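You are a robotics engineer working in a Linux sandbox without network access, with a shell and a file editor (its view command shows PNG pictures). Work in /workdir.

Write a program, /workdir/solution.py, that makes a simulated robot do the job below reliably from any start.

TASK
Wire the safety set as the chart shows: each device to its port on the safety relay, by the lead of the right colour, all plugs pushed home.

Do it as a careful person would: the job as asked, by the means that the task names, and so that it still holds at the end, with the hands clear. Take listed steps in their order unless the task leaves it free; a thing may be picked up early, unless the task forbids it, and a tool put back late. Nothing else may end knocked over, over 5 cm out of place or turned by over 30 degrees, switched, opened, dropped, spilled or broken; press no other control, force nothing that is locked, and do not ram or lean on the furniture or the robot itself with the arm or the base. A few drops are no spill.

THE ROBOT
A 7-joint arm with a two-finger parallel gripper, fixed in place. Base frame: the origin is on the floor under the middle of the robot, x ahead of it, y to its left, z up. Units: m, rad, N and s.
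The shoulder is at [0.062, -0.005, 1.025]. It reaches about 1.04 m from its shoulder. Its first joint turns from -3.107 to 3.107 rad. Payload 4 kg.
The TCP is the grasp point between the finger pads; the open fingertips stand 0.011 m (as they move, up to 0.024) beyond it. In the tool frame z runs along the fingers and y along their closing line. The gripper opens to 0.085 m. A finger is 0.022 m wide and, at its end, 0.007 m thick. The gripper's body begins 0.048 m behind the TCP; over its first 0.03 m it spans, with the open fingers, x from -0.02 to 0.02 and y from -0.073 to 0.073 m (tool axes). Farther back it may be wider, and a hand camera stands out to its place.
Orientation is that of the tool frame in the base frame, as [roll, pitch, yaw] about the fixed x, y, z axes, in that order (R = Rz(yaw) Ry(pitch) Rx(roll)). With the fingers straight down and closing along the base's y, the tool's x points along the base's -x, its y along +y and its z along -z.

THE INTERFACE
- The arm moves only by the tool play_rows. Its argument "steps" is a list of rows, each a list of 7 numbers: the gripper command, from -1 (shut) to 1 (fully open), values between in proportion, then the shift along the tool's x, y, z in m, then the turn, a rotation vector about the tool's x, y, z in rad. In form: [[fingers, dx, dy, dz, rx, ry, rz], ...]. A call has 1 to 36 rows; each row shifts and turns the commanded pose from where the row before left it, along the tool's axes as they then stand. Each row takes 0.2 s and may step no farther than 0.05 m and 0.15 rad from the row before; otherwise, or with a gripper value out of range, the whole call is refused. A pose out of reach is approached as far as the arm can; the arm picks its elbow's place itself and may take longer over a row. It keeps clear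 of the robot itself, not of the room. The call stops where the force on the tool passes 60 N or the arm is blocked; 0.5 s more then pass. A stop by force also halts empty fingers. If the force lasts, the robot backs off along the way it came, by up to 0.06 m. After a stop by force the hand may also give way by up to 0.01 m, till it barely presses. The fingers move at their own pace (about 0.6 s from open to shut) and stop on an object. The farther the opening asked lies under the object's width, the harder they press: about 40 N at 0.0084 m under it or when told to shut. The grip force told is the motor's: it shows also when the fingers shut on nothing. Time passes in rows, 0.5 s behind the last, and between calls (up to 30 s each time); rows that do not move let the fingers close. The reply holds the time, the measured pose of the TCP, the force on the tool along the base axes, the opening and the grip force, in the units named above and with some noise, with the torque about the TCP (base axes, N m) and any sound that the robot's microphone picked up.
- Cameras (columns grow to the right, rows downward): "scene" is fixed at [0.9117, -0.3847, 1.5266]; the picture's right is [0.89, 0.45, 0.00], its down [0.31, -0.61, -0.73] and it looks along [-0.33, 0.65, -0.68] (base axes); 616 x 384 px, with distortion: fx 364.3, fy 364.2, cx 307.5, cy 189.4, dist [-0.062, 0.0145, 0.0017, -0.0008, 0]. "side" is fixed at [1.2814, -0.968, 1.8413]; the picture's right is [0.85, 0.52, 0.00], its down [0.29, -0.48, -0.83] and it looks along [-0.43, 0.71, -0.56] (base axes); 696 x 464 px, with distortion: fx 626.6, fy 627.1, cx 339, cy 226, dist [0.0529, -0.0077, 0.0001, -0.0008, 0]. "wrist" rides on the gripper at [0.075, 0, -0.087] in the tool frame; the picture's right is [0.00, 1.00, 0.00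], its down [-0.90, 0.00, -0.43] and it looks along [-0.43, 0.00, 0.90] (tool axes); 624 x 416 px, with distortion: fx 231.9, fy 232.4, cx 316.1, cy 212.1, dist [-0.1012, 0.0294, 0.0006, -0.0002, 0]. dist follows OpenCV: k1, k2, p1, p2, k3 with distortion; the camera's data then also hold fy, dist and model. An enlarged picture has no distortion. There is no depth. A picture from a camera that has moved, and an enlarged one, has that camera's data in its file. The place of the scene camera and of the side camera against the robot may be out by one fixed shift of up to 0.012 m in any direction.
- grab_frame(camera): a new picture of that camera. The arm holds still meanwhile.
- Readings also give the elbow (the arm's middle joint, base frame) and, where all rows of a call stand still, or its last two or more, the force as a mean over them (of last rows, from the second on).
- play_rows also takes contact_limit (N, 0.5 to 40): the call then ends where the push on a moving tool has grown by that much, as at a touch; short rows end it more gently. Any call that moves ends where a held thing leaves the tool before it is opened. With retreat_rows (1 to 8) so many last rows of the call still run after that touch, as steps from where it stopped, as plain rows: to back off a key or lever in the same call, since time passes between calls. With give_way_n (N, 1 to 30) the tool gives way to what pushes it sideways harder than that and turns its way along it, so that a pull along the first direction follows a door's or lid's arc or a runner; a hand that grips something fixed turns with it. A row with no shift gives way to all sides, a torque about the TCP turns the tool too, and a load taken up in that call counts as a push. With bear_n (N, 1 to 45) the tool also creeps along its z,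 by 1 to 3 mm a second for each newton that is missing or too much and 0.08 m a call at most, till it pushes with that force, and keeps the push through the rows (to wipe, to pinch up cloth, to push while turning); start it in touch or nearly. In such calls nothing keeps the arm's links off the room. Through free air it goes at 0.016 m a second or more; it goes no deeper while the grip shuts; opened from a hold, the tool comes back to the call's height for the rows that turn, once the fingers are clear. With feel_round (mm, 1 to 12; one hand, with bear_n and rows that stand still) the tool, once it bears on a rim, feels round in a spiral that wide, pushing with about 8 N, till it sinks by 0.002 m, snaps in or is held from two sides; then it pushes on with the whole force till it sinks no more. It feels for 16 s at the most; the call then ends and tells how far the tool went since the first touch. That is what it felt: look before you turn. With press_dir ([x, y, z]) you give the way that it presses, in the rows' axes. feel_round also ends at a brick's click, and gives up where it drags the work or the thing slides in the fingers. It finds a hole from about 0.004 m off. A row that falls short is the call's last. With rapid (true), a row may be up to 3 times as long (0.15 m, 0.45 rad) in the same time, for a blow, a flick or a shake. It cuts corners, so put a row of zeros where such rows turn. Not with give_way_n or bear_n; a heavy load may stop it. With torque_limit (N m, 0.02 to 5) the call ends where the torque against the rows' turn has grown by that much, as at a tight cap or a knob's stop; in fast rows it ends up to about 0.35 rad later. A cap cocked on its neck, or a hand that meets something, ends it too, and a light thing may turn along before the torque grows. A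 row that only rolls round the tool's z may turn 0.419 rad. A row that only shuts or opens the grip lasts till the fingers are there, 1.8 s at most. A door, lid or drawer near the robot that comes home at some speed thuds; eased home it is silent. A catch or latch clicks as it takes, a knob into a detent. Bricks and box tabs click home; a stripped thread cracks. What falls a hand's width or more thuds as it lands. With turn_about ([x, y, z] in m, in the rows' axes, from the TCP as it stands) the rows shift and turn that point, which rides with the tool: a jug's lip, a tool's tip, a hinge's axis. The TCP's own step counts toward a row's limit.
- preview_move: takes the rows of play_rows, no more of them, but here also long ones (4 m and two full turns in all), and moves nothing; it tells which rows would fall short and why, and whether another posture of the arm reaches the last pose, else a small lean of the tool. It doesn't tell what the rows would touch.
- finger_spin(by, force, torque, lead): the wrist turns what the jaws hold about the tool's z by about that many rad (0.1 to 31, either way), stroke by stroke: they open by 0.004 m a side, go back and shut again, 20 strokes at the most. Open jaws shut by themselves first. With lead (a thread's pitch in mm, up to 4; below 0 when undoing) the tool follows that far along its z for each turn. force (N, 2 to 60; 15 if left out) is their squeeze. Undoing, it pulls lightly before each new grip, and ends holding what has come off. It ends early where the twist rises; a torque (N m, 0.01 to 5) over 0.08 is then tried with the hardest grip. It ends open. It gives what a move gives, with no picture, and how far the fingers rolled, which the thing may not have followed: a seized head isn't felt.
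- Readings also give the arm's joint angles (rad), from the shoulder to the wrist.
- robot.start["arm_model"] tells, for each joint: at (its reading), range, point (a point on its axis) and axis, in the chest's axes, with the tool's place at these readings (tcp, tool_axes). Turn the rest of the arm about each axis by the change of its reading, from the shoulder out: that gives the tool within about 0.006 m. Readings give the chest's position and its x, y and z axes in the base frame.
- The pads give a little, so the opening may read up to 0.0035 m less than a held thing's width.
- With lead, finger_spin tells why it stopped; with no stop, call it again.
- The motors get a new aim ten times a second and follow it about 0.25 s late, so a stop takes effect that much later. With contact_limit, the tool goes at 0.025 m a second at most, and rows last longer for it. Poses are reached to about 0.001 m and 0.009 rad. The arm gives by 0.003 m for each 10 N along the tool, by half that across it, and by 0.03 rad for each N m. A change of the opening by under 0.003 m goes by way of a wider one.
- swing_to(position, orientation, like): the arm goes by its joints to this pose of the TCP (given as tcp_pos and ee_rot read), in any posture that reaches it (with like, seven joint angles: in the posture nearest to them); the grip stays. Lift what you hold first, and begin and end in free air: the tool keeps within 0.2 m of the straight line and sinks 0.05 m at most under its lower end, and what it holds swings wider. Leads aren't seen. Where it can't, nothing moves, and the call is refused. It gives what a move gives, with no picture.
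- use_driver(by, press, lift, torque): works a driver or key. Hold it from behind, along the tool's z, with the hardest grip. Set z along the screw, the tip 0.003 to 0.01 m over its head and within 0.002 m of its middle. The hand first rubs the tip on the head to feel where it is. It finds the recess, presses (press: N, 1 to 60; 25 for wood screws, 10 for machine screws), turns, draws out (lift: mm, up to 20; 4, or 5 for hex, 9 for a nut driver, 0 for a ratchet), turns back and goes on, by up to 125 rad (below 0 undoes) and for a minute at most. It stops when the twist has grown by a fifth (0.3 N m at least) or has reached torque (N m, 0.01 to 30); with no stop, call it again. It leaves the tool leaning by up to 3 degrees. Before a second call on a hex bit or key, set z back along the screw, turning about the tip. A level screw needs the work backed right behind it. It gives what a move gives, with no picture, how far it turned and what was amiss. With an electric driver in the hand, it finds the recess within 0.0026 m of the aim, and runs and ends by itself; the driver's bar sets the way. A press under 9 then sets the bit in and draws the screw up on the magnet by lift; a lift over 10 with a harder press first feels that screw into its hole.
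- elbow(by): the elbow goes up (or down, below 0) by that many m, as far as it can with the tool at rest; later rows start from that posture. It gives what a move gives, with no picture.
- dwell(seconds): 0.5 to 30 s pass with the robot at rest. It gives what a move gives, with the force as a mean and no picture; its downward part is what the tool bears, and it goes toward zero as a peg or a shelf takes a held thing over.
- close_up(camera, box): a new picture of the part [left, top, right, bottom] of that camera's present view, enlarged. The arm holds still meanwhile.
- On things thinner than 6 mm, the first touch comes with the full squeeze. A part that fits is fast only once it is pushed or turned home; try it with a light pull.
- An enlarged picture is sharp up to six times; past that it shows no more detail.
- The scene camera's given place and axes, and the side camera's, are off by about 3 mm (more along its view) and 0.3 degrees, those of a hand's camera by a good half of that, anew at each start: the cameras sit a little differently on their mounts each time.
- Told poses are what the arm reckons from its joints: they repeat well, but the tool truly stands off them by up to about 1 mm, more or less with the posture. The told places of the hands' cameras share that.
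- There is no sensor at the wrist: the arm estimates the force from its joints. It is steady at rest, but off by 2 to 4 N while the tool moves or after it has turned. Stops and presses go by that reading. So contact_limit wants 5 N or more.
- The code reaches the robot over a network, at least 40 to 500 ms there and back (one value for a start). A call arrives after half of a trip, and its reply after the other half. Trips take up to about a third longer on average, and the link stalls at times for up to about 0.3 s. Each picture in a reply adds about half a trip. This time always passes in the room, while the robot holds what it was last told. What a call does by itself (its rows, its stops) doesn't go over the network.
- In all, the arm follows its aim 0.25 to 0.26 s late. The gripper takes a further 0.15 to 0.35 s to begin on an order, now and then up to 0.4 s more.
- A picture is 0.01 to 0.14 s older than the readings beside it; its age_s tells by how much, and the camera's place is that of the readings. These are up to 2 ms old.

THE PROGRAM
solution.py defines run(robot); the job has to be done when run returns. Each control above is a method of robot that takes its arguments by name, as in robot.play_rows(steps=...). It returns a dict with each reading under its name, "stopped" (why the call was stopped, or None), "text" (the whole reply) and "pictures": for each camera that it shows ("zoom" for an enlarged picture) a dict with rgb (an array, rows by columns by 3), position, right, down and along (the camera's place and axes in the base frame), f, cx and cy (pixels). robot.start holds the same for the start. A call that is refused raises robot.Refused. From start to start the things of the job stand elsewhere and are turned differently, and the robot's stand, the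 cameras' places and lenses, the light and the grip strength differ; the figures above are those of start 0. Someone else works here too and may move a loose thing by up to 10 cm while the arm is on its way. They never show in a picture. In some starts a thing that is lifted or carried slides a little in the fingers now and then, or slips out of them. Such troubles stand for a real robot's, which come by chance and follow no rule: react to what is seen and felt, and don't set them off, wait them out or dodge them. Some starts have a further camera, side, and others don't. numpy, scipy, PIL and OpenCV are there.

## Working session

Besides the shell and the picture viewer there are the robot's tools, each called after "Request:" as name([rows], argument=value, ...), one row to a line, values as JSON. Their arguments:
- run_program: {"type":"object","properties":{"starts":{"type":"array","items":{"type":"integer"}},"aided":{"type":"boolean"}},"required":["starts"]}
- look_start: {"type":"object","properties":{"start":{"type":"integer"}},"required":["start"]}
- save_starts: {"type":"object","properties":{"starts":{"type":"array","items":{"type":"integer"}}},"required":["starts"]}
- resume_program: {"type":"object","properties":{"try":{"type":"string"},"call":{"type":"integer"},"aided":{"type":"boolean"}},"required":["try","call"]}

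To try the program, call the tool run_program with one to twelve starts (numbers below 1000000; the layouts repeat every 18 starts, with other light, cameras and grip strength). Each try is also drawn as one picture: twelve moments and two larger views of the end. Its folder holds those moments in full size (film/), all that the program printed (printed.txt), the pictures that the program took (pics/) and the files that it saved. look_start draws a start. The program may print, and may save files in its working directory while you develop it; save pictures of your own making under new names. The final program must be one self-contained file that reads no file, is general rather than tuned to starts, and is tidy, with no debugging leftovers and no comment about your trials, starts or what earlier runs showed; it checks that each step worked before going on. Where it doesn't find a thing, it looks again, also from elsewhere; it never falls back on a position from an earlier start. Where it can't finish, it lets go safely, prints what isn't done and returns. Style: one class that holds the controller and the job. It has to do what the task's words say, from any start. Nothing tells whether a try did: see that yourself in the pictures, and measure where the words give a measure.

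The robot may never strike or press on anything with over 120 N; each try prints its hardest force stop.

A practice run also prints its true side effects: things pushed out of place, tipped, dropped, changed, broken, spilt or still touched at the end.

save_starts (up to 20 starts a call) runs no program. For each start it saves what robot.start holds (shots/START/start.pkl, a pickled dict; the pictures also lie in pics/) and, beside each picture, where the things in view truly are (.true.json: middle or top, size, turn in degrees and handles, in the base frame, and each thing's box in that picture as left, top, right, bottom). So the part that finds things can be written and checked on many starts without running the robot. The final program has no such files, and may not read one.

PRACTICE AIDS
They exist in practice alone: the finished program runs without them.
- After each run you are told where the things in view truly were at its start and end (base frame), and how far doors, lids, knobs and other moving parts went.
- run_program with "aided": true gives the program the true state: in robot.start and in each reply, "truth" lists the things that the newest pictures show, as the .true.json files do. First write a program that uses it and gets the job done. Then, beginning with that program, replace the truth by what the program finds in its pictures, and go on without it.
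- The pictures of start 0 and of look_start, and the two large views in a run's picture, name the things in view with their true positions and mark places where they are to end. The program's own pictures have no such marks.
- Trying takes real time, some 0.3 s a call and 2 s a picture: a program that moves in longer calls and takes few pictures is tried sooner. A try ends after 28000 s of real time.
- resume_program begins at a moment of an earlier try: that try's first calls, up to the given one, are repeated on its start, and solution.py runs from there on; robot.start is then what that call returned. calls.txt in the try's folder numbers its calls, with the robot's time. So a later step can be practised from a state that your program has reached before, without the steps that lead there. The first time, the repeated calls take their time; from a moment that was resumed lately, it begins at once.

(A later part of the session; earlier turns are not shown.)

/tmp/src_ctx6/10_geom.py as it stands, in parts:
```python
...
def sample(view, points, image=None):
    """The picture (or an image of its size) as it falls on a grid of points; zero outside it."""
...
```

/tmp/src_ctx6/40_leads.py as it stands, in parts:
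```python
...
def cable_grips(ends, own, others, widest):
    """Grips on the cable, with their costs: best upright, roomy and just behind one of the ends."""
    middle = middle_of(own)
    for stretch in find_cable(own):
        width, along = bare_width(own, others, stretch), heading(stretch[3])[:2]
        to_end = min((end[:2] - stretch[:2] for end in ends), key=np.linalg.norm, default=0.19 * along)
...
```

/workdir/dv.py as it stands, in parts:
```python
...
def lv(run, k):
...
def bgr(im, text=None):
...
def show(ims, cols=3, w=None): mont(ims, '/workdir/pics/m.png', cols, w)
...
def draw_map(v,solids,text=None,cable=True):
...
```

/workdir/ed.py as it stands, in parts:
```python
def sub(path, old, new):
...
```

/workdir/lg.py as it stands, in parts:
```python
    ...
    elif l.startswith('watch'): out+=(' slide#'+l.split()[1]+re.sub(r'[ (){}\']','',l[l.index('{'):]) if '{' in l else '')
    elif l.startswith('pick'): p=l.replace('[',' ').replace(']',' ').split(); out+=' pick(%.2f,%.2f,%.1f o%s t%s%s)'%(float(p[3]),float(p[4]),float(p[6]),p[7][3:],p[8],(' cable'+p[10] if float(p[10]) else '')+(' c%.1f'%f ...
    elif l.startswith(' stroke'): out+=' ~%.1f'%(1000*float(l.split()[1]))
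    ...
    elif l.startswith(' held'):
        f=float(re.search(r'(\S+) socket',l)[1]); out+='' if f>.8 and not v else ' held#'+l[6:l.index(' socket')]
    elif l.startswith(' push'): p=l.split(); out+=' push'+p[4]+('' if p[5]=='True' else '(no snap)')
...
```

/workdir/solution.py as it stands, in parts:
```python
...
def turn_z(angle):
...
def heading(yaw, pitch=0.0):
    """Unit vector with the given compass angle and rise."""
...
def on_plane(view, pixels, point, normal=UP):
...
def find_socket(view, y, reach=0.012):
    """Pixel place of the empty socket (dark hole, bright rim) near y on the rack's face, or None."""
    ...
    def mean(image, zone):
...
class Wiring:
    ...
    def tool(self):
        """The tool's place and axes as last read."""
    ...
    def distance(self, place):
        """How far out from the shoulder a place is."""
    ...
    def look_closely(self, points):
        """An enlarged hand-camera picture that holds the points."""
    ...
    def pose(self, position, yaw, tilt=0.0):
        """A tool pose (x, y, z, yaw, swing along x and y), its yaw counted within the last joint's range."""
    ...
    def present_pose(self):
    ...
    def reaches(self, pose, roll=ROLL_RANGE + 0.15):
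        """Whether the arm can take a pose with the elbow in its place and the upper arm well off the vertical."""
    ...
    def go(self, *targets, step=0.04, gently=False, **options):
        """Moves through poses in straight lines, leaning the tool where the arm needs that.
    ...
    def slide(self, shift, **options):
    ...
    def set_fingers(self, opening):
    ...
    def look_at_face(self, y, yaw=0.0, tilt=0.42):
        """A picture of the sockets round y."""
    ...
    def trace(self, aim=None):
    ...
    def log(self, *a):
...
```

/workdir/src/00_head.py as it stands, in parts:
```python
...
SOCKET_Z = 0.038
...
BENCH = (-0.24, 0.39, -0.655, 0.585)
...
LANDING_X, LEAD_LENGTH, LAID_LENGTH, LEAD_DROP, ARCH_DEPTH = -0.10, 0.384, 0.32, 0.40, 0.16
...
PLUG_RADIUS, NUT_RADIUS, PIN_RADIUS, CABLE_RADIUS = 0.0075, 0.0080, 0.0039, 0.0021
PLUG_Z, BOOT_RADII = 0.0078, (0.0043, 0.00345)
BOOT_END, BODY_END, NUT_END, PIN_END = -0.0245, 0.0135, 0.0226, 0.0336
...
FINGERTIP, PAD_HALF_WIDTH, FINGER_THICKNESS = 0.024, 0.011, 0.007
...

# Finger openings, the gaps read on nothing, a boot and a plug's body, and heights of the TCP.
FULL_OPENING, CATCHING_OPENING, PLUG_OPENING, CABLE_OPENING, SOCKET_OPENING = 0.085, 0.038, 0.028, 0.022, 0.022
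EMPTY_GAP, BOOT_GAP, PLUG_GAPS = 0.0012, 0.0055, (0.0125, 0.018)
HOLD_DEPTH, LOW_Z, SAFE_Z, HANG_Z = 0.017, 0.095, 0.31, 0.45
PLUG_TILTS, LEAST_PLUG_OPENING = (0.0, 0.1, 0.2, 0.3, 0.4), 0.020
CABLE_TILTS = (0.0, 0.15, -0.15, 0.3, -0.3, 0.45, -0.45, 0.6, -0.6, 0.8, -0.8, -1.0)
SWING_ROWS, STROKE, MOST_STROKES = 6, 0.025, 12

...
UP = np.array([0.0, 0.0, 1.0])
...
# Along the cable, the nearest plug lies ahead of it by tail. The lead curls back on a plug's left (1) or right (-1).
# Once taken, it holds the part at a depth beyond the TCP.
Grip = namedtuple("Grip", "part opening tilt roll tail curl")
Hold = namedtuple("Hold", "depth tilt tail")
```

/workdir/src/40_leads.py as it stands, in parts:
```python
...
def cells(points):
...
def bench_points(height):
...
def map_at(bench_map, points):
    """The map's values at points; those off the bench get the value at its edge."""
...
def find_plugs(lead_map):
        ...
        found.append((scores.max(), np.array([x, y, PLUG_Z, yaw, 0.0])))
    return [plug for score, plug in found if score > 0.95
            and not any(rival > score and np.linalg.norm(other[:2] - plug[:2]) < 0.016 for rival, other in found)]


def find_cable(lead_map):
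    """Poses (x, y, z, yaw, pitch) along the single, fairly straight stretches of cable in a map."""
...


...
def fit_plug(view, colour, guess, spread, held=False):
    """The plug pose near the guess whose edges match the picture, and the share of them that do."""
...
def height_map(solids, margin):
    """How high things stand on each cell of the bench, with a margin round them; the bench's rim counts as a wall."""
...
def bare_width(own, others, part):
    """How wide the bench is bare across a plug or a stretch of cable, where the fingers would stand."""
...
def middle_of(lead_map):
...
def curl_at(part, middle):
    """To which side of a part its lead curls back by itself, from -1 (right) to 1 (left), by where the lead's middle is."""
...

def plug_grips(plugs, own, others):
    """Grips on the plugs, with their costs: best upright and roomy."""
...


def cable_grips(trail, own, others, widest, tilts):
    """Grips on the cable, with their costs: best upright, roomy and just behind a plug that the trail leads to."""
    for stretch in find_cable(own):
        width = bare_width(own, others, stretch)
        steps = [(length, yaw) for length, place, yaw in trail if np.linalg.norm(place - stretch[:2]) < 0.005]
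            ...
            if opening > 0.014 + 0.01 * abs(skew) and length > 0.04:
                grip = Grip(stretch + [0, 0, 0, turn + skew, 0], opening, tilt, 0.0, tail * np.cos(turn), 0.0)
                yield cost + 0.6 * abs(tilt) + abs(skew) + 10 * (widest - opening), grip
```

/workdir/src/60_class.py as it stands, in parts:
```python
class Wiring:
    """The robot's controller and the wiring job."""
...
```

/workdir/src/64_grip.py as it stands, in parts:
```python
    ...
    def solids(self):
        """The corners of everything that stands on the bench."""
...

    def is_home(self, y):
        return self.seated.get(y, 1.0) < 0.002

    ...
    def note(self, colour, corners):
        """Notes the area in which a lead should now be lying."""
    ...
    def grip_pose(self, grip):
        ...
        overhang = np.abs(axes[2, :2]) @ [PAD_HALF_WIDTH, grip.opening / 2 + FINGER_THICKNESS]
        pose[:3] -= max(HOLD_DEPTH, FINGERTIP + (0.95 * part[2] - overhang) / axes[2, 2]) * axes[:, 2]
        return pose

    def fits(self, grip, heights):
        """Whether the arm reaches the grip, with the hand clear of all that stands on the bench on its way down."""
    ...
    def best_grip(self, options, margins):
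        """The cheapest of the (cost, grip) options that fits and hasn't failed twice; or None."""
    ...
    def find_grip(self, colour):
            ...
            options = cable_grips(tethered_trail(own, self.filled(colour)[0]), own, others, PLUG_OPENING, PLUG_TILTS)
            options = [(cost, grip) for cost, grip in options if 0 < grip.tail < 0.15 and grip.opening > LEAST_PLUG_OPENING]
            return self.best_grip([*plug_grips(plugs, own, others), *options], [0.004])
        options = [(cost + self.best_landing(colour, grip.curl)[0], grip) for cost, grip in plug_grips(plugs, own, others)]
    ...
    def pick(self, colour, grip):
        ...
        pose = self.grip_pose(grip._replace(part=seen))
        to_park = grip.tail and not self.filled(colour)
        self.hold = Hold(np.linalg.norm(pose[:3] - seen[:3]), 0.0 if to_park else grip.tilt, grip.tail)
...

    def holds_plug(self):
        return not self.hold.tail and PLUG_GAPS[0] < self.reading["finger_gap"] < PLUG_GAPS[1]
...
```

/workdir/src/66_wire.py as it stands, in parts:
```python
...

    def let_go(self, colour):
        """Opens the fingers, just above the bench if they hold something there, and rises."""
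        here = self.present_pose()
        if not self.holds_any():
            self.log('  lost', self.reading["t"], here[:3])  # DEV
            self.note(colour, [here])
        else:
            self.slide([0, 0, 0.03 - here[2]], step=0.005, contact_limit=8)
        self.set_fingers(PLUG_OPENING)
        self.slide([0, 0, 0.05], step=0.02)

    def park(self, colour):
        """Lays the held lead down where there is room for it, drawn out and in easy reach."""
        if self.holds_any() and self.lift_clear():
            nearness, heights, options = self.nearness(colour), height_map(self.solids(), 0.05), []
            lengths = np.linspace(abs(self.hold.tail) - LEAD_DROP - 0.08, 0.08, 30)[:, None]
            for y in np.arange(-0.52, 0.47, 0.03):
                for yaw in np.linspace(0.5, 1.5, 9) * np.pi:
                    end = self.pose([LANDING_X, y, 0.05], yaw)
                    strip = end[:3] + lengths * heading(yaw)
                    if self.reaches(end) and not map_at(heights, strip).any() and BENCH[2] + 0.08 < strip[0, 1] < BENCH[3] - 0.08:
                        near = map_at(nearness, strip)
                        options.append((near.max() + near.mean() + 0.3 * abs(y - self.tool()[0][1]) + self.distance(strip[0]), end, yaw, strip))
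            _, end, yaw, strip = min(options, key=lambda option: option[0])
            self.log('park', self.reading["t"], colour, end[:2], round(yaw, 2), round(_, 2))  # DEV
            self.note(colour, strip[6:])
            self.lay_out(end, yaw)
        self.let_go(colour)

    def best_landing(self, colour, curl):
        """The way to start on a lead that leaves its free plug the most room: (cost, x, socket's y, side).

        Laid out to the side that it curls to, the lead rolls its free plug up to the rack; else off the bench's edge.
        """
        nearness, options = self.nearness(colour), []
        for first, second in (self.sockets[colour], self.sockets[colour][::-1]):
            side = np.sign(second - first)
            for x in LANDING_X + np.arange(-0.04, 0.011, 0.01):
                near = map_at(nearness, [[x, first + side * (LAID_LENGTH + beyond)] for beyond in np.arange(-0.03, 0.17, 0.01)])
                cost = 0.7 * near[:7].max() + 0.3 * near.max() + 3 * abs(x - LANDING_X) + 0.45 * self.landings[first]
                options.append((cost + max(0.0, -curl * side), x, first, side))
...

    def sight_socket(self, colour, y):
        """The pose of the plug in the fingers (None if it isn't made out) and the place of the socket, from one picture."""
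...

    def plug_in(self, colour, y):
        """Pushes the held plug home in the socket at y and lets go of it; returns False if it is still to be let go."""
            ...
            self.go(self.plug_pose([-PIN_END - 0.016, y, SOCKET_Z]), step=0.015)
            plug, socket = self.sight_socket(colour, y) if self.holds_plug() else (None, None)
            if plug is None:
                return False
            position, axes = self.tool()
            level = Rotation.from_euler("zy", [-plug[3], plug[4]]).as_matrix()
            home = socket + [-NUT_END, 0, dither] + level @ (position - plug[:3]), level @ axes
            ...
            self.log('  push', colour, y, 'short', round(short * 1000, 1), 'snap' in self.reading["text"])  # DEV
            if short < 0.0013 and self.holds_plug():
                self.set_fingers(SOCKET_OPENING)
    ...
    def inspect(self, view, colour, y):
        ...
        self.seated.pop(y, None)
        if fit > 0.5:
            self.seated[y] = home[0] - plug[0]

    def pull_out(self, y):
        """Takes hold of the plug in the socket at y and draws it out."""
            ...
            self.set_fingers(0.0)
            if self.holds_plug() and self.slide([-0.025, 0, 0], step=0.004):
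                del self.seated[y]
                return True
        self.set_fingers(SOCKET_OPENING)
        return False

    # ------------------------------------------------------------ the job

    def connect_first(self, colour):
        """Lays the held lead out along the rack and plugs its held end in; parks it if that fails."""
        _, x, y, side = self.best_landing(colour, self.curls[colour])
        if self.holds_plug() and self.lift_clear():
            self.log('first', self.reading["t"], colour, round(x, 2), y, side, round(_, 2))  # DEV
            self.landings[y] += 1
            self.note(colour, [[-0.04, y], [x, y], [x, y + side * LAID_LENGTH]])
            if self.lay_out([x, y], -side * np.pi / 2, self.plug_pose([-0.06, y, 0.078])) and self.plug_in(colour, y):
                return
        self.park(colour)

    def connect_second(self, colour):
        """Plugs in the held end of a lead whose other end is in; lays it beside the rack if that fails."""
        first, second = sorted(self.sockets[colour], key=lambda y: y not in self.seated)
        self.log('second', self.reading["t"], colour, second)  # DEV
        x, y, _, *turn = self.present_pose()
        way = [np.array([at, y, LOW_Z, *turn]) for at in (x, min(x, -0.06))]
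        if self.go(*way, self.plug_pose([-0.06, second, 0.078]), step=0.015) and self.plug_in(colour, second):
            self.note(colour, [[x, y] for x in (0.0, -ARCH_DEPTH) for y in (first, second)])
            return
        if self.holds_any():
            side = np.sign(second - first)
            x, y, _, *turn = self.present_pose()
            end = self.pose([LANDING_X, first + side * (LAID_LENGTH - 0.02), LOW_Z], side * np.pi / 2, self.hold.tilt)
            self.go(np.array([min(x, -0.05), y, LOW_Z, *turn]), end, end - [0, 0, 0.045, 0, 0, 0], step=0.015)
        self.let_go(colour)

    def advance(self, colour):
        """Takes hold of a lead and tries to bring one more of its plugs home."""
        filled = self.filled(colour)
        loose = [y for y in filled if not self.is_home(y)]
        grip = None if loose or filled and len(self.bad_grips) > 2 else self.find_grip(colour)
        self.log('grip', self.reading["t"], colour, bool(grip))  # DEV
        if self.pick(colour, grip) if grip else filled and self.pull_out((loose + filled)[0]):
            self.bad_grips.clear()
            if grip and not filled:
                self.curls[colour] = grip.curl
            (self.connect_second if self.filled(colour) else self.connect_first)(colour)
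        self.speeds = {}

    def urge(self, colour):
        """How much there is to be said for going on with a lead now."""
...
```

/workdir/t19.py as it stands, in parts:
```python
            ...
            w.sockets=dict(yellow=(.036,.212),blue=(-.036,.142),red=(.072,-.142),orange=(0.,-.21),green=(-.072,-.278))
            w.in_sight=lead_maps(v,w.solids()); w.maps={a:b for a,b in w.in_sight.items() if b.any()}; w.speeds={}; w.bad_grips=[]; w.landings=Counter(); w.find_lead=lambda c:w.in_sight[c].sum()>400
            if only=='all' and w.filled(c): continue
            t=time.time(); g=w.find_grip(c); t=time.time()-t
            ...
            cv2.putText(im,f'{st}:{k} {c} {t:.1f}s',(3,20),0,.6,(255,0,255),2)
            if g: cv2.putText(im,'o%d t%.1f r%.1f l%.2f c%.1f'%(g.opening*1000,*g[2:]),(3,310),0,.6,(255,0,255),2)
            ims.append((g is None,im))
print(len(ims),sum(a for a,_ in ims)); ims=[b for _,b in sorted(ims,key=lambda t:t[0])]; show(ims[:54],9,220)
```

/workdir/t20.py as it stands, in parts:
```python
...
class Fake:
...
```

```bash
cd /workdir && python3 lg.py 24 47 105 150 -v | cut -c1-200; python3 lg.py 24 37 710 750 -v | cut -c1-200; sed -i 's/show(ims\[:54\],9,220)/show(ims[:54],8,235)/' t19.py; python3 t19.py 24 fail 47 48 49 51 62 45 2>&1 | tail -1
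```

```text
 . 27 105.7 [-0.1115 0.2332 0.3097] err None ang [ 1.524 -0.099 -0.032] F [ 1.7 -2.8 1.8] gap 0.0288 elbow 1.14 0.75
 . 27 107.9 [-0.1118 0.2329 0.0646] err [-0.3 0.5 -0.2] ang [ 1.516 -0.002 0. ] F [ 1.7 -1.2 1.3] gap 0.0288 #28
 . 28 109.8 [-0.1095 0.229 0.043 ] err [0.5 0.1 0.2] ang [1.508 0.002 0.002] F [ 4. -0.4 1.8] gap 0.0288
 . 28 111.4 [-0.11 0.2288 0.0249] err [-0. -0.1 0.1] ang [ 1.508 0.001 -0. ] F [-2.6 -1.3 0.4] gap 0.0288
 . 28 113.3 [-0.11 0.2288 0.0249] err [0. 0. 0.] ang [ 1.508 0.002 -0. ] F [-3. -0.5 1.1] gap 0.0148
 . 28 117.5 [-0.0631 0.2415 0.4497] err [ 0.4 -0.5 -0.3] ang [1.508 0.001 0.003] F [-1.1 -1.9 -1.4] gap 0.0144 first(-0.1 -0.21 1.0 0.0)
 . 28 125.4 [-0.0546 0.2043 0.4502] err None ang [-1.127 0.003 -0.003] F [-6.4 1.5 -5. ] gap 0.0148
 . 28 128.4 [-0.099 0.1902 0.392 ] err [0.5 0.2 0. ] ang [-1.566 -0.133 -0.022] F [-5. 1.8 -5.2] gap 0.0148
 . 28 136.5 [-0.076 -0.2006 0.1208] err None ang [-0.536 -0.004 0.001] F [-4.6 1.6 -3.4] gap 0.0144
 . 28 139.1 [-0.0619 -0.211 0.096 ] err [-1.9 -1. 1. ] ang [-0.004 -0.004 0.001] F [-4. -0.1 -3.8] gap 0.0148
 . 28 140.5 [-0.0496 -0.2098 0.0547] err [-0. 0.2 -0.3] ang [ 0.005 0. -0.004] F [-6.4 1.3 -2.4] gap 0.0148 held#29 [ -1.9 1.1 0.2 -1.2 109.4] 0.97
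 . 29 145.5 [-0.1008 -0.2108 0.4508] err [-0.8 -1. 0.8] ang [ 0.003 0.031 -0.029] F [-5. 1.5 -2.8] gap 0.0144 park([-0.1 -0.25] 4.71 0.36)

 . 120 711.2 [0.2541 0.3866 0.0444] err [-0. -0.8 -0.4] ang [0.797 0.279 0.287] F [-2. 1.6 -1. ] gap 0.0284
 . 120 713.0 [0.2542 0.388 0.0276] err [0.1 0.6 0.8] ang [0.806 0.277 0.289] F [1. 0. 0.3] gap 0.0284
 . 120 715.1 [0.2543 0.388 0.028 ] err [0.1 0. 0.4] ang [0.806 0.277 0.289] F [1.1 0.2 0.8] gap 0.0151
 . 120 721.3 [-0.1016 0.3631 0.4484] err [-1.6 1.5 -1.6] ang [0.806 0.284 0.287] F [ 0.1 0.8 -1.3] gap 0.0151 first(-0.1 -0.036 1.0 0.16)
 . 120 729.3 [-0.0989 0.3644 0.3909] err [ 1.1 0.4 -1.1] ang [-1.353 0.219 -0.117] F [ 6.9 -3. 3.6] gap 0.0151
 . 120 737.2 [-0.0807 -0.0236 0.1248] err None ang [-0.562 0.246 -0.153] F [ 6.1 -1.5 2. ] gap 0.0151
 . 120 740.2 [-0.068 -0.036 0.0988] err [ 0. -0. 1.8] ang [ 0.001 0.398 -0.005] F [ 3.3 -1.1 1.2] gap 0.0151
 . 120 742.9 [-0.0679 -0.0362 0.0981] err None ang [ 0.001 0.398 -0.003] F [ 4.3 -0.6 1.1] gap 0.0151 elbow 0.14 0.75
 . 120 744.4 [-0.0577 -0.0357 0.0566] err [-0.1 0.3 -0.4] ang [0. 0.401 0.003] F [ 3.5 -1.3 1.3] gap 0.0151 held#121 [ -8.7 1.4 0.4 -1.1 -21.7] 0.9
 . 121 749.1 [-0.0505 -0.0348 0.4502] err [0.1 0.4 0.2] ang [-0.001 0.04 -0.026] F [ 2.7 -1.2 0.6] gap 0.0151 park([-0.1 -0.52] 4.71 1.96)
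62 62
```

```bash
cd /workdir && sed -i "s/if only=='all' and w.filled(c): continue/if only=='all' and w.filled(c) or only=='fail' and (len(w.filled(c))!=1): continue/" t19.py && python3 t19.py 24 fail 47 48 49 51 62 45 2>&1 | tail -1
```

```text
22 22
```

View /workdir/pics/m.png

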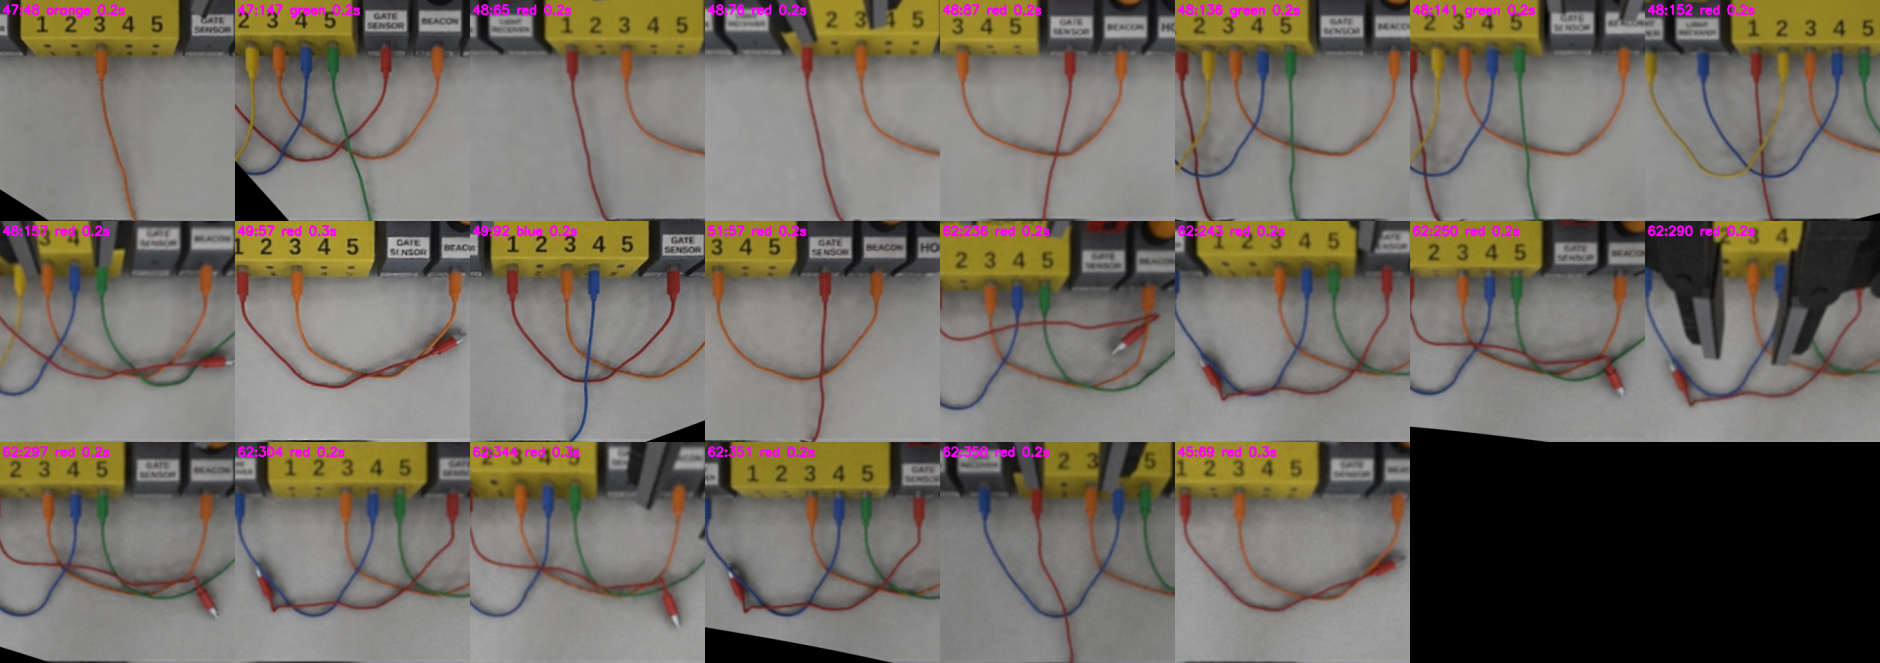

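```bash
cd /workdir && grep -h "^  inspect" runs/02[34]_start*/log.txt | awk '{print int($NF*20)/20}' | sort -n | uniq -c | tr '\n' ';'; echo; cat > /tmp/v.py <<'EOF'
import sys; sys.path.insert(0,'/workdir')
from dv import *
ims=[]
for st,k,ctr in ((62,57,(-.08,.22)),(62,58,(-.08,.22)),(62,173,(-.1,.22)),(39,132,(.08,-.56)),(44,47,(.15,.22))):
    v=lv((24 if st==62 else 23,st),k); w=Wiring.__new__(Wiring); w.seated=v['seated']; w.chart=v['chart']
    im=draw_map(v,w.solids(),cable=False)[::-1,::-1]; raw=bgr(sample(v,bench_points(.006)))
    i,j=cells(ctr).astype(int); i=max(i,90); j=max(j,90)
    ims.append(np.vstack([cv2.resize(np.ascontiguousarray(a[i-90:i+90,j-90:j+90][::-1,::-1]),None,fx=1.7,fy=1.7) for a in (raw,im)]))
show(ims,5)
EOF
python3 /tmp/v.py
```

```text
      1 0.1;      2 0.5;      5 0.8;     64 0.85;     28 0.9;     99 0.95;     45 1;
```

View /workdir/pics/m.png

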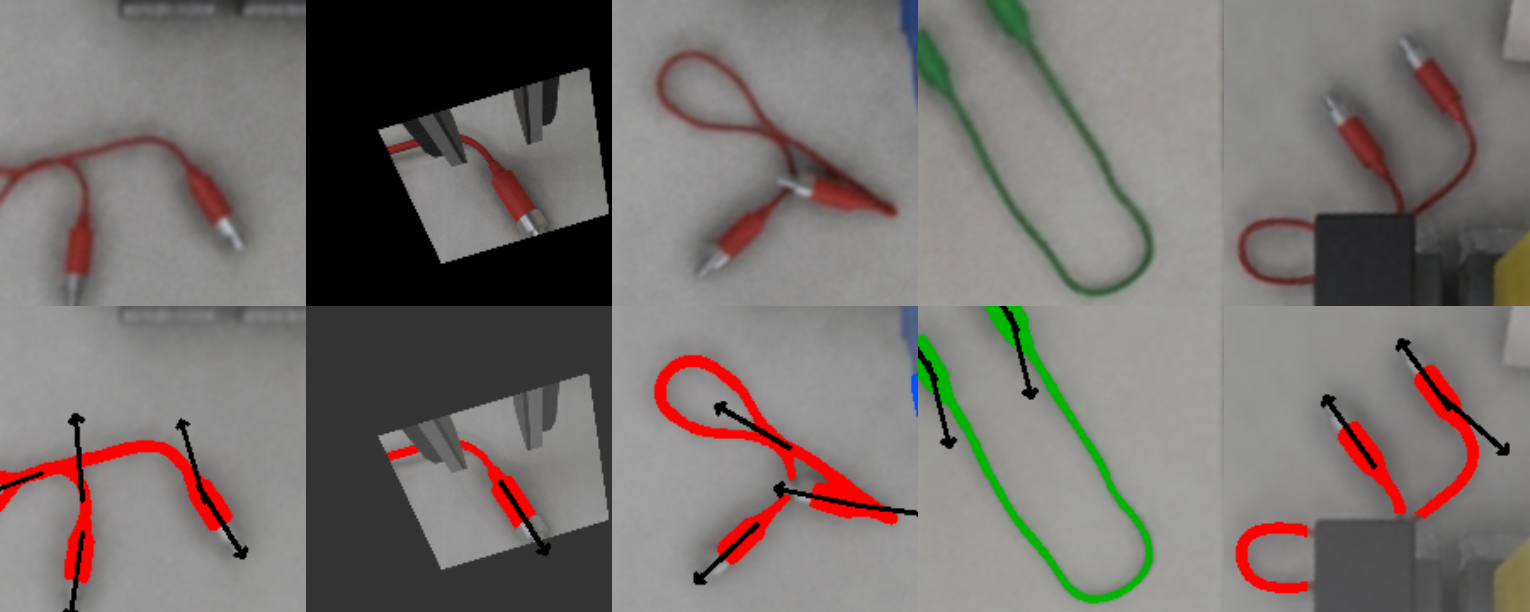

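```bash
cd /workdir && cp -r src /tmp/src_run024 && cat > /tmp/e.py <<'EOF'
import sys; sys.path.insert(0,'/workdir')
from ed import sub
def cut(f,a,b,new):
    s=open('src/'+f).read(); i=s.index(a); j=s.index(b,i) if b else len(s); open('src/'+f,'w').write(s[:i]+new+s[j:])
# plug detection
cut('40_leads.py','    return [plug for score, plug in found if score > 0.95','def find_cable','''    plugs = []
    for score, plug in sorted(found, key=lambda option: -option[0]):
        apart = [np.abs((plug - better)[:3] @ turn_z(better[3])) for better in plugs]
        if score > 0.95 and all(along > 0.032 or across > 0.011 for along, across, _ in apart):
            plugs.append(plug)
    return plugs[:2]


''')
cut('40_leads.py','def plug_grips','def cable_grips','''def plug_grips(plugs, own, others, floor=0.0):
    """Grips on the plugs, with their costs: best upright and roomy."""
    for plug in plugs:
        width, curl = bare_width(own, others, plug), curl_at(plug, middle_of(own))
        opening = min(PLUG_OPENING, width - 2 * FINGER_THICKNESS - 0.002)
        for tilt, roll in product(PLUG_TILTS, (0.0, 0.12, -0.12)):
            if opening > LEAST_PLUG_OPENING and tilt + abs(roll) < 0.45:
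                yield 0.8 * tilt + 1.5 * abs(roll) - 5 * min(width, 0.06), Grip(plug, opening, tilt, roll, 0.0, curl, floor)


def shallow_grips(plugs):
    """Grips on plugs that lie among cables, with the fingertips passing over those."""
    for plug, tilt in product(plugs, PLUG_TILTS[:2]):
        yield 0.6 + tilt, Grip(plug, SOCKET_OPENING + 0.002, tilt, 0.0, 0.0, 0.0, 2 * CABLE_RADIUS + 0.0005)


''')
sub('40_leads.py','def plug_grips(plugs, own, others, floor=0.0):','def plug_grips(plugs, own, others):')
sub('40_leads.py','0.0, curl, floor)','0.0, curl, 0.0)')
sub('40_leads.py','''    for stretch in find_cable(own):
        width = bare''','''    middle = middle_of(own)
    for stretch in find_cable(own):
        width = bare''')
sub('40_leads.py','''                grip = Grip(stretch + [0, 0, 0, turn + skew, 0], opening, tilt, 0.0, tail * np.cos(turn), 0.0)
                yield cost + 0.6 * abs(tilt) + abs(skew) + 10 * (widest - opening), grip''','''                part = stretch + [0, 0, 0, turn + skew, 0]
                grip = Grip(part, opening, tilt, 0.0, tail * np.cos(turn), curl_at(part, middle), 0.0)
                yield cost + 0.6 * abs(tilt) + abs(skew) + 10 * (widest - opening) + (not 0 < grip.tail < LONGEST_TAIL), grip''')
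sub('00_head.py','"part opening tilt roll tail curl"','"part opening tilt roll tail curl floor"')
sub('00_head.py','''# Once taken,''','''# The fingertips stay above the bench by floor. Once taken,''')
sub('00_head.py','SWING_ROWS, STROKE, MOST_STROKES = 6, 0.025, 12','SWING_ROWS, STROKE, MOST_STROKES, LONGEST_TAIL = 6, 0.025, 13, 0.15')
sub('00_head.py','''the gaps read on nothing, a boot and a plug's body''','''the gaps read on nothing and on a plug's body''')
sub('00_head.py','EMPTY_GAP, BOOT_GAP, PLUG_GAPS = 0.0012, 0.0055, (0.0125, 0.018)','EMPTY_GAP, PLUG_GAPS = 0.0012, (0.0125, 0.018)')
sub('64_grip.py','(0.95 * part[2] - overhang)','(0.95 * part[2] - grip.floor - overhang)')
sub('64_grip.py','''if 0 < grip.tail < 0.15 and grip.opening > LEAST_PLUG_OPENING]
            return self.best_grip([*plug_grips(plugs, own, others), *options], [0.004])''','''if 0 < grip.tail < LONGEST_TAIL and grip.opening > LEAST_PLUG_OPENING]
            return self.best_grip([*plug_grips(plugs, own, others), *shallow_grips(plugs), *options], [0.004])''')
cut('64_grip.py','''        to_park = grip.tail''','    def holds_plug','''        self.hold = Hold(np.linalg.norm(pose[:3] - seen[:3]), grip.tilt, grip.tail)
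        if self.go(pose + [0, 0, 0.018, 0, 0, 0]) and self.go(pose, step=0.005, contact_limit=10):
            self.set_fingers(0.0)
            if not grip.tail:
                taken = self.holds_plug()
            else:
                taken = self.reel_in(colour, grip.opening, MOST_STROKES, 1.0) if self.filled(colour) else self.holds_any()
            if taken:
                return True
        self.log('  missed', self.reading["finger_gap"])  # DEV
        self.set_fingers(grip.opening)
        self.slide([0, 0, 0.05])
        return False

    def sight_held(self, colour):
        """The pose of the plug in the fingers (None if it isn't made out), and the picture that shows it."""
        (position, axes), (depth, tilt, _) = self.tool(), self.hold
        guess = np.array([*position + depth * axes[:, 2], self.present_pose()[3], np.arcsin(-axes[2, 0]) - tilt])
        ahead = np.array([*heading(guess[3]), 0, 0])
        view = self.look_closely([(guess + shift * ahead)[:3] for shift in (-0.035, 0.062)])
        plug, fit = None, 0.6
        for shift in (0.0, 0.004, -0.004, 0.008, -0.008, 0.012, 0.016, 0.020):
            found = fit_plug(view, colour, guess + shift * ahead, np.array([0.006, 0.006, 0.0006, 0.03, 0.015]), held=True)
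            plug, fit = max((plug, fit), found, key=lambda option: option[1])
            if fit > 0.9:
                break
        self.log('  held', self.dumps, None if plug is None else np.round(np.r_[(plug - guess)[:3] @ turn_z(guess[3]), (plug - guess)[3:]] * 1000, 1), round(fit, 2), 'socket')  # DEV
        return plug, view

    def stroke(self, opening, length, drawn):
        """Shifts the fingers' hold ahead by a length; the share drawn of it moves the lead, and the rest the hand."""
        axes, fingers = self.tool()[1], 2 * opening / FULL_OPENING - 1
        ahead, up = length * heading(self.present_pose()[3]) @ axes, 0.002 * UP @ axes
        rows = [(-1, (up - drawn * ahead) / 2)] * 2 + [(fingers, 0 * up), (fingers, ahead - up), (fingers, 0 * up)] + [(-1, 0 * up)] * 3
        self.reading = self.robot.play_rows(steps=[[float(grip), *shift.tolist(), 0, 0, 0] for grip, shift in rows])
        self.trace()  # DEV
        self.log('  stroke', self.reading["finger_gap"])  # DEV

    def reel_in(self, colour, opening, strokes, drawn):
        """Works along the held lead on the bench, stroke by stroke; returns whether the fingers got to the plug's middle."""
        for left in range(strokes, -1, -1):
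            length, position = STROKE, self.tool()[0]
            if not self.holds_any() or self.reading["stopped"]:
                break
            if self.reading["finger_gap"] > PLUG_GAPS[0]:
                self.hold = Hold((position[2] - PLUG_Z) / np.cos(self.hold.tilt), self.hold.tilt, 0.0)
                plug = self.sight_held(colour)[0]
                position = position + self.hold.depth * self.tool()[1][:, 2]
                length = STROKE / 2 if plug is None else (plug[:3] - position) @ heading(plug[3])
                if -0.004 < length < (0.005 if left else 0.010):
                    return True
            if left:
                self.stroke(opening, length, drawn)
        return False

    def regrip(self, colour):
        """Sets the held lead down and takes its plug anew, upright, without letting the lead out from between the fingers."""
        tail, floor = self.hold.tail, self.present_pose() * [1, 1, 0, 1, 0, 0] + (FINGERTIP + 0.0005) * np.eye(6)[2]
        if not (self.holds_any() and 0 <= tail < LONGEST_TAIL):
            return False
        self.log('  regrip', round(tail, 3))  # DEV
        self.go(floor, step=0.005, contact_limit=8)
        self.set_fingers(PLUG_OPENING)
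        if not self.go(floor, step=0.005, contact_limit=8):
            return False
        self.set_fingers(0.0)
        self.hold = Hold(HOLD_DEPTH, 0.0, tail)
        return self.reel_in(colour, PLUG_OPENING, int((tail + WALK_ROOM) / (0.75 * STROKE)), 0.25)

''')
sub('00_head.py','MOST_STROKES, LONGEST_TAIL = 6, 0.025, 13, 0.15','MOST_STROKES, LONGEST_TAIL, WALK_ROOM = 6, 0.025, 13, 0.15, 0.08')
cut('66_wire.py','    def let_go','    def best_landing','''    def let_go(self, colour):
        """Opens the fingers, on the bench if they hold something, and rises."""
        here = self.present_pose()
        if self.holds_any():
            self.slide([0, 0, min(0.0, 0.03 - here[2])], step=0.005, contact_limit=8)
        elif here[2] > 0.03:
            self.log('  lost', self.reading["t"], here[:3])  # DEV
            self.note(colour, [here])
        self.set_fingers(PLUG_OPENING)
        self.slide([0, 0, 0.05], step=0.02)

    def park(self, colour):
        """Lays the held lead out where there is room for it, and for the hand to go on to its plug."""
        tail = self.hold.tail
        if not self.lift_clear():
            return False
        self.hold = self.hold._replace(tilt=0.0)
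        nearness, crowded, heights = self.nearness(colour), height_map(self.solids(), 0.04), height_map(self.solids(), 0.015)
        walk = tail + WALK_ROOM if 0 <= tail < LONGEST_TAIL else 0.0
        lengths, options = np.linspace(abs(tail) - LEAD_DROP - 0.05, max(walk, 0.06), 30)[:, None], []
        for x, y, yaw in product((-0.12, -0.08, -0.04, 0.0), np.arange(-0.52, 0.47, 0.03), np.linspace(0.5, 1.5, 9) * np.pi):
            strip = [x, y, PLUG_Z] + lengths * heading(yaw)
            if np.all((strip[:, :2] > np.add(BENCH[::2], 0.05)) & (strip[:, :2] < np.subtract(BENCH[1::2], 0.05))) and not map_at(crowded, strip).any():
                near = map_at(nearness, strip)
                cost = near.max() + near.mean() + near[-10:].max() + 0.3 * abs(y - self.tool()[0][1]) + self.distance(strip[0])
                options.append((cost, np.array([x, y, PLUG_Z, yaw, 0.0]), strip))
        for cost, end, strip in sorted(options, key=lambda option: option[0]):
            places = [end + [*along * heading(end[3]), np.pi * (tail < 0), 0] for along in (-0.06, 0.0, walk / 2, walk)]
            if all(self.fits(Grip(place, PLUG_OPENING, 0.0, 0.0, 0.0, 0.0, 0.0), heights) for place in places):
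                self.log('park', self.reading["t"], colour, end[:2], round(end[3], 2), round(cost, 2))  # DEV
                self.note(colour, strip[4:])
                return self.lay_out(end, end[3])
        return False

    def lay_aside(self, colour):
        """Brings the held plug of a lead whose other end is in over a bare spot of the bench."""
        first, second = self.ends(colour)
        nearness, (x, y, _, *turn) = self.nearness(colour), self.present_pose()
        spots = [self.pose([BOOT_END - NUT_END, first, LOW_Z] + length * heading(yaw), yaw)
                 for length, yaw in product((0.28, 0.25, 0.22), np.sign(second - first) * np.linspace(1.7, 2.2, 8))]
        spot = min(spots, key=lambda spot: map_at(nearness, spot) + 3 * abs(spot[0] - LANDING_X) + 2 * (not self.reaches(spot)))
        self.log('  aside', spot[:2])  # DEV
        return self.go(np.array([min(x, -0.05), y, LOW_Z, *turn]), spot, spot - [0, 0, 0.045, 0, 0, 0], step=0.015)

''')
cut('66_wire.py','    def sight_socket','    def plug_in','')
sub('66_wire.py','''            plug, socket = self.sight_socket(colour, y) if self.holds_plug() else (None, None)
            if plug is None:
                return False
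            position, axes = self.tool()
''','''            plug, view = self.sight_held(colour) if self.holds_plug() else (None, None)
            if plug is None:
                return False
            socket, pixel = np.array([0.0, y, SOCKET_Z]), find_socket(view, y, 0.004)
            if pixel is not None:
                socket = (socket + on_plane(view, pixel, socket, heading(0))) / 2
            position, axes = self.tool()
''')
sub('66_wire.py','if short < 0.0013 and self.holds_plug():','if -0.003 < short < 0.0013 and self.holds_plug():')
sub('66_wire.py','if fit > 0.5:','if fit > 0.65:')
sub('66_wire.py','''            if self.holds_plug() and self.slide([-0.025, 0, 0], step=0.004):
                del self.seated[y]
                return True
        self.set_fingers(SOCKET_OPENING)
        return False
''','''            if self.holds_plug() and self.slide([-0.025, 0, 0], step=0.004):
                del self.seated[y]
                return True
        self.set_fingers(SOCKET_OPENING)
        self.slide([0, 0, max(0.0, LOW_Z - self.tool()[0][2])], step=0.01)
        self.inspect(self.look_at_face(y), colour, y)
        return False
''')
sub('66_wire.py','def pull_out(self, y):','def pull_out(self, colour, y):')
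cut('66_wire.py','    def connect_first','    def urge','''    def connect_first(self, colour):
        """Lays the held lead out along the rack and plugs its held end in; returns whether that worked."""
        _, x, y, side = self.best_landing(colour, self.curls[colour])
        if not self.lift_clear():
            return False
        self.log('first', self.reading["t"], colour, round(x, 2), y, side, round(_, 2))  # DEV
        self.landings[y] += 1
        self.note(colour, [[-0.04, y], [x, y], [x, y + side * LAID_LENGTH]])
        return self.lay_out([x, y], -side * np.pi / 2, self.plug_pose([-0.06, y, 0.078])) and self.plug_in(colour, y)

    def connect_second(self, colour):
        """Plugs in the held end of a lead whose other end is in; returns whether that worked."""
        first, second = self.ends(colour)
        self.log('second', self.reading["t"], colour, second)  # DEV
        x, y, _, *turn = self.present_pose()
        way = [np.array([at, y, LOW_Z, *turn]) for at in (x, min(x, -0.06))]
        self.note(colour, [[x, y] for x in (0.0, -ARCH_DEPTH) for y in (first, second)])
        return self.go(*way, self.plug_pose([-0.06, second, 0.078]), step=0.015) and self.plug_in(colour, second)

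    def connect(self, colour):
        """Plugs the held lead in, taking it anew on the bench where the hold on it is not fit for that."""
        plug_in, lay_down = (self.connect_second, self.lay_aside) if self.filled(colour) else (self.connect_first, self.park)
        for tries_left in (2, 1, 0):
            if self.holds_plug() and plug_in(colour):
                return
            if not (self.holds_any() and lay_down(colour) and tries_left and self.regrip(colour)):
                break
        self.let_go(colour)

    def advance(self, colour):
        """Takes hold of a lead and tries to bring one more of its plugs home."""
        filled = self.filled(colour)
        loose = [y for y in filled if not self.is_home(y)]
        grip = None if loose or filled and len(self.bad_grips) > 2 else self.find_grip(colour)
        self.log('grip', self.reading["t"], colour, bool(grip))  # DEV
        if self.pick(colour, grip) if grip else filled and self.pull_out(colour, (loose + filled)[0]):
            self.bad_grips.clear()
            if grip and not filled:
                self.curls[colour] = grip.curl
            self.connect(colour)
        self.speeds = {}

''')
sub('64_grip.py','''    def is_home(self, y):''','''    def ends(self, colour):
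        """A lead's sockets, the filled one first."""
        return sorted(self.sockets[colour], key=lambda y: y not in self.seated)

    def is_home(self, y):''')
s=open('lg.py').read()
s=s.replace("""out+='' if f>.8 and not v else ' held#'+l[6:l.index(' socket')]""","""out+=(' h'+l.replace('[',' ').split()[2]) if f>.8 and not v else ' held#'+l[6:l.index(' socket')]""").replace("+(' c%.1f'%float(p[11]) if len(p)>11 else '')","+(' c%.1f'%float(p[11]) if len(p)>11 else '')+(' SHALLOW' if len(p)>12 and float(p[12]) else '')")
open('lg.py','w').write(s)
EOF
python3 /tmp/e.py && ./build.sh && python3 -m pyflakes solution.py; python3 /tmp/v.py; sed -i "s/w.find_lead=/w.log=lambda *a:0; w.find_lead=/; s/'o%d t%.1f r%.1f l%.2f c%.1f'/'o%d t%.1f r%.1f l%.2f c%.1f f%.3f'/" t19.py; python3 t19.py 24 fail 47 48 49 51 62 45 2>&1 | tail -1
```

```text
22 14
python3.13: No module named pyflakes
```

```bash
cd /workdir; ls; wc -l src/*.py; cat build.sh
```

```text
L
__pycache__
base.py
build.sh
dev.py
dv.py
e1.py
ed.py
ik.py
jl.py
land.py
land2.py
lg.py
mkexp.py
mont.py
pics
runs
shots
solution.py
src
start0
t1.py
t10.py
t11.py
t12.py
t13.py
t14.py
t15.py
t16.py
t17.py
t18.py
t19.py
t2.py
t20.py
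t21.py
t22.py
t23.py
t24.py
t3.py
t4.py
t5.py
t6.py
t7.py
t8.py
t9.py
   78 src/00_head.py
    8 src/05_dev.py
   95 src/10_geom.py
   58 src/20_rack.py
   84 src/30_chart.py
  266 src/40_leads.py
  209 src/60_class.py
   93 src/62_find.py
  229 src/64_grip.py
  237 src/66_wire.py
   33 src/90_dev.py
   26 src/95_job.py
 1416 total
#!/bin/bash
# dev build; "final" strips the DEV lines
cd /workdir
if [ "$1" = final ]; then cat $(ls src/*.py | grep -v _dev) | grep -v '# DEV' > solution.py; else cat src/*.py > solution.py; fi
python3 -m py_compile solution.py
```

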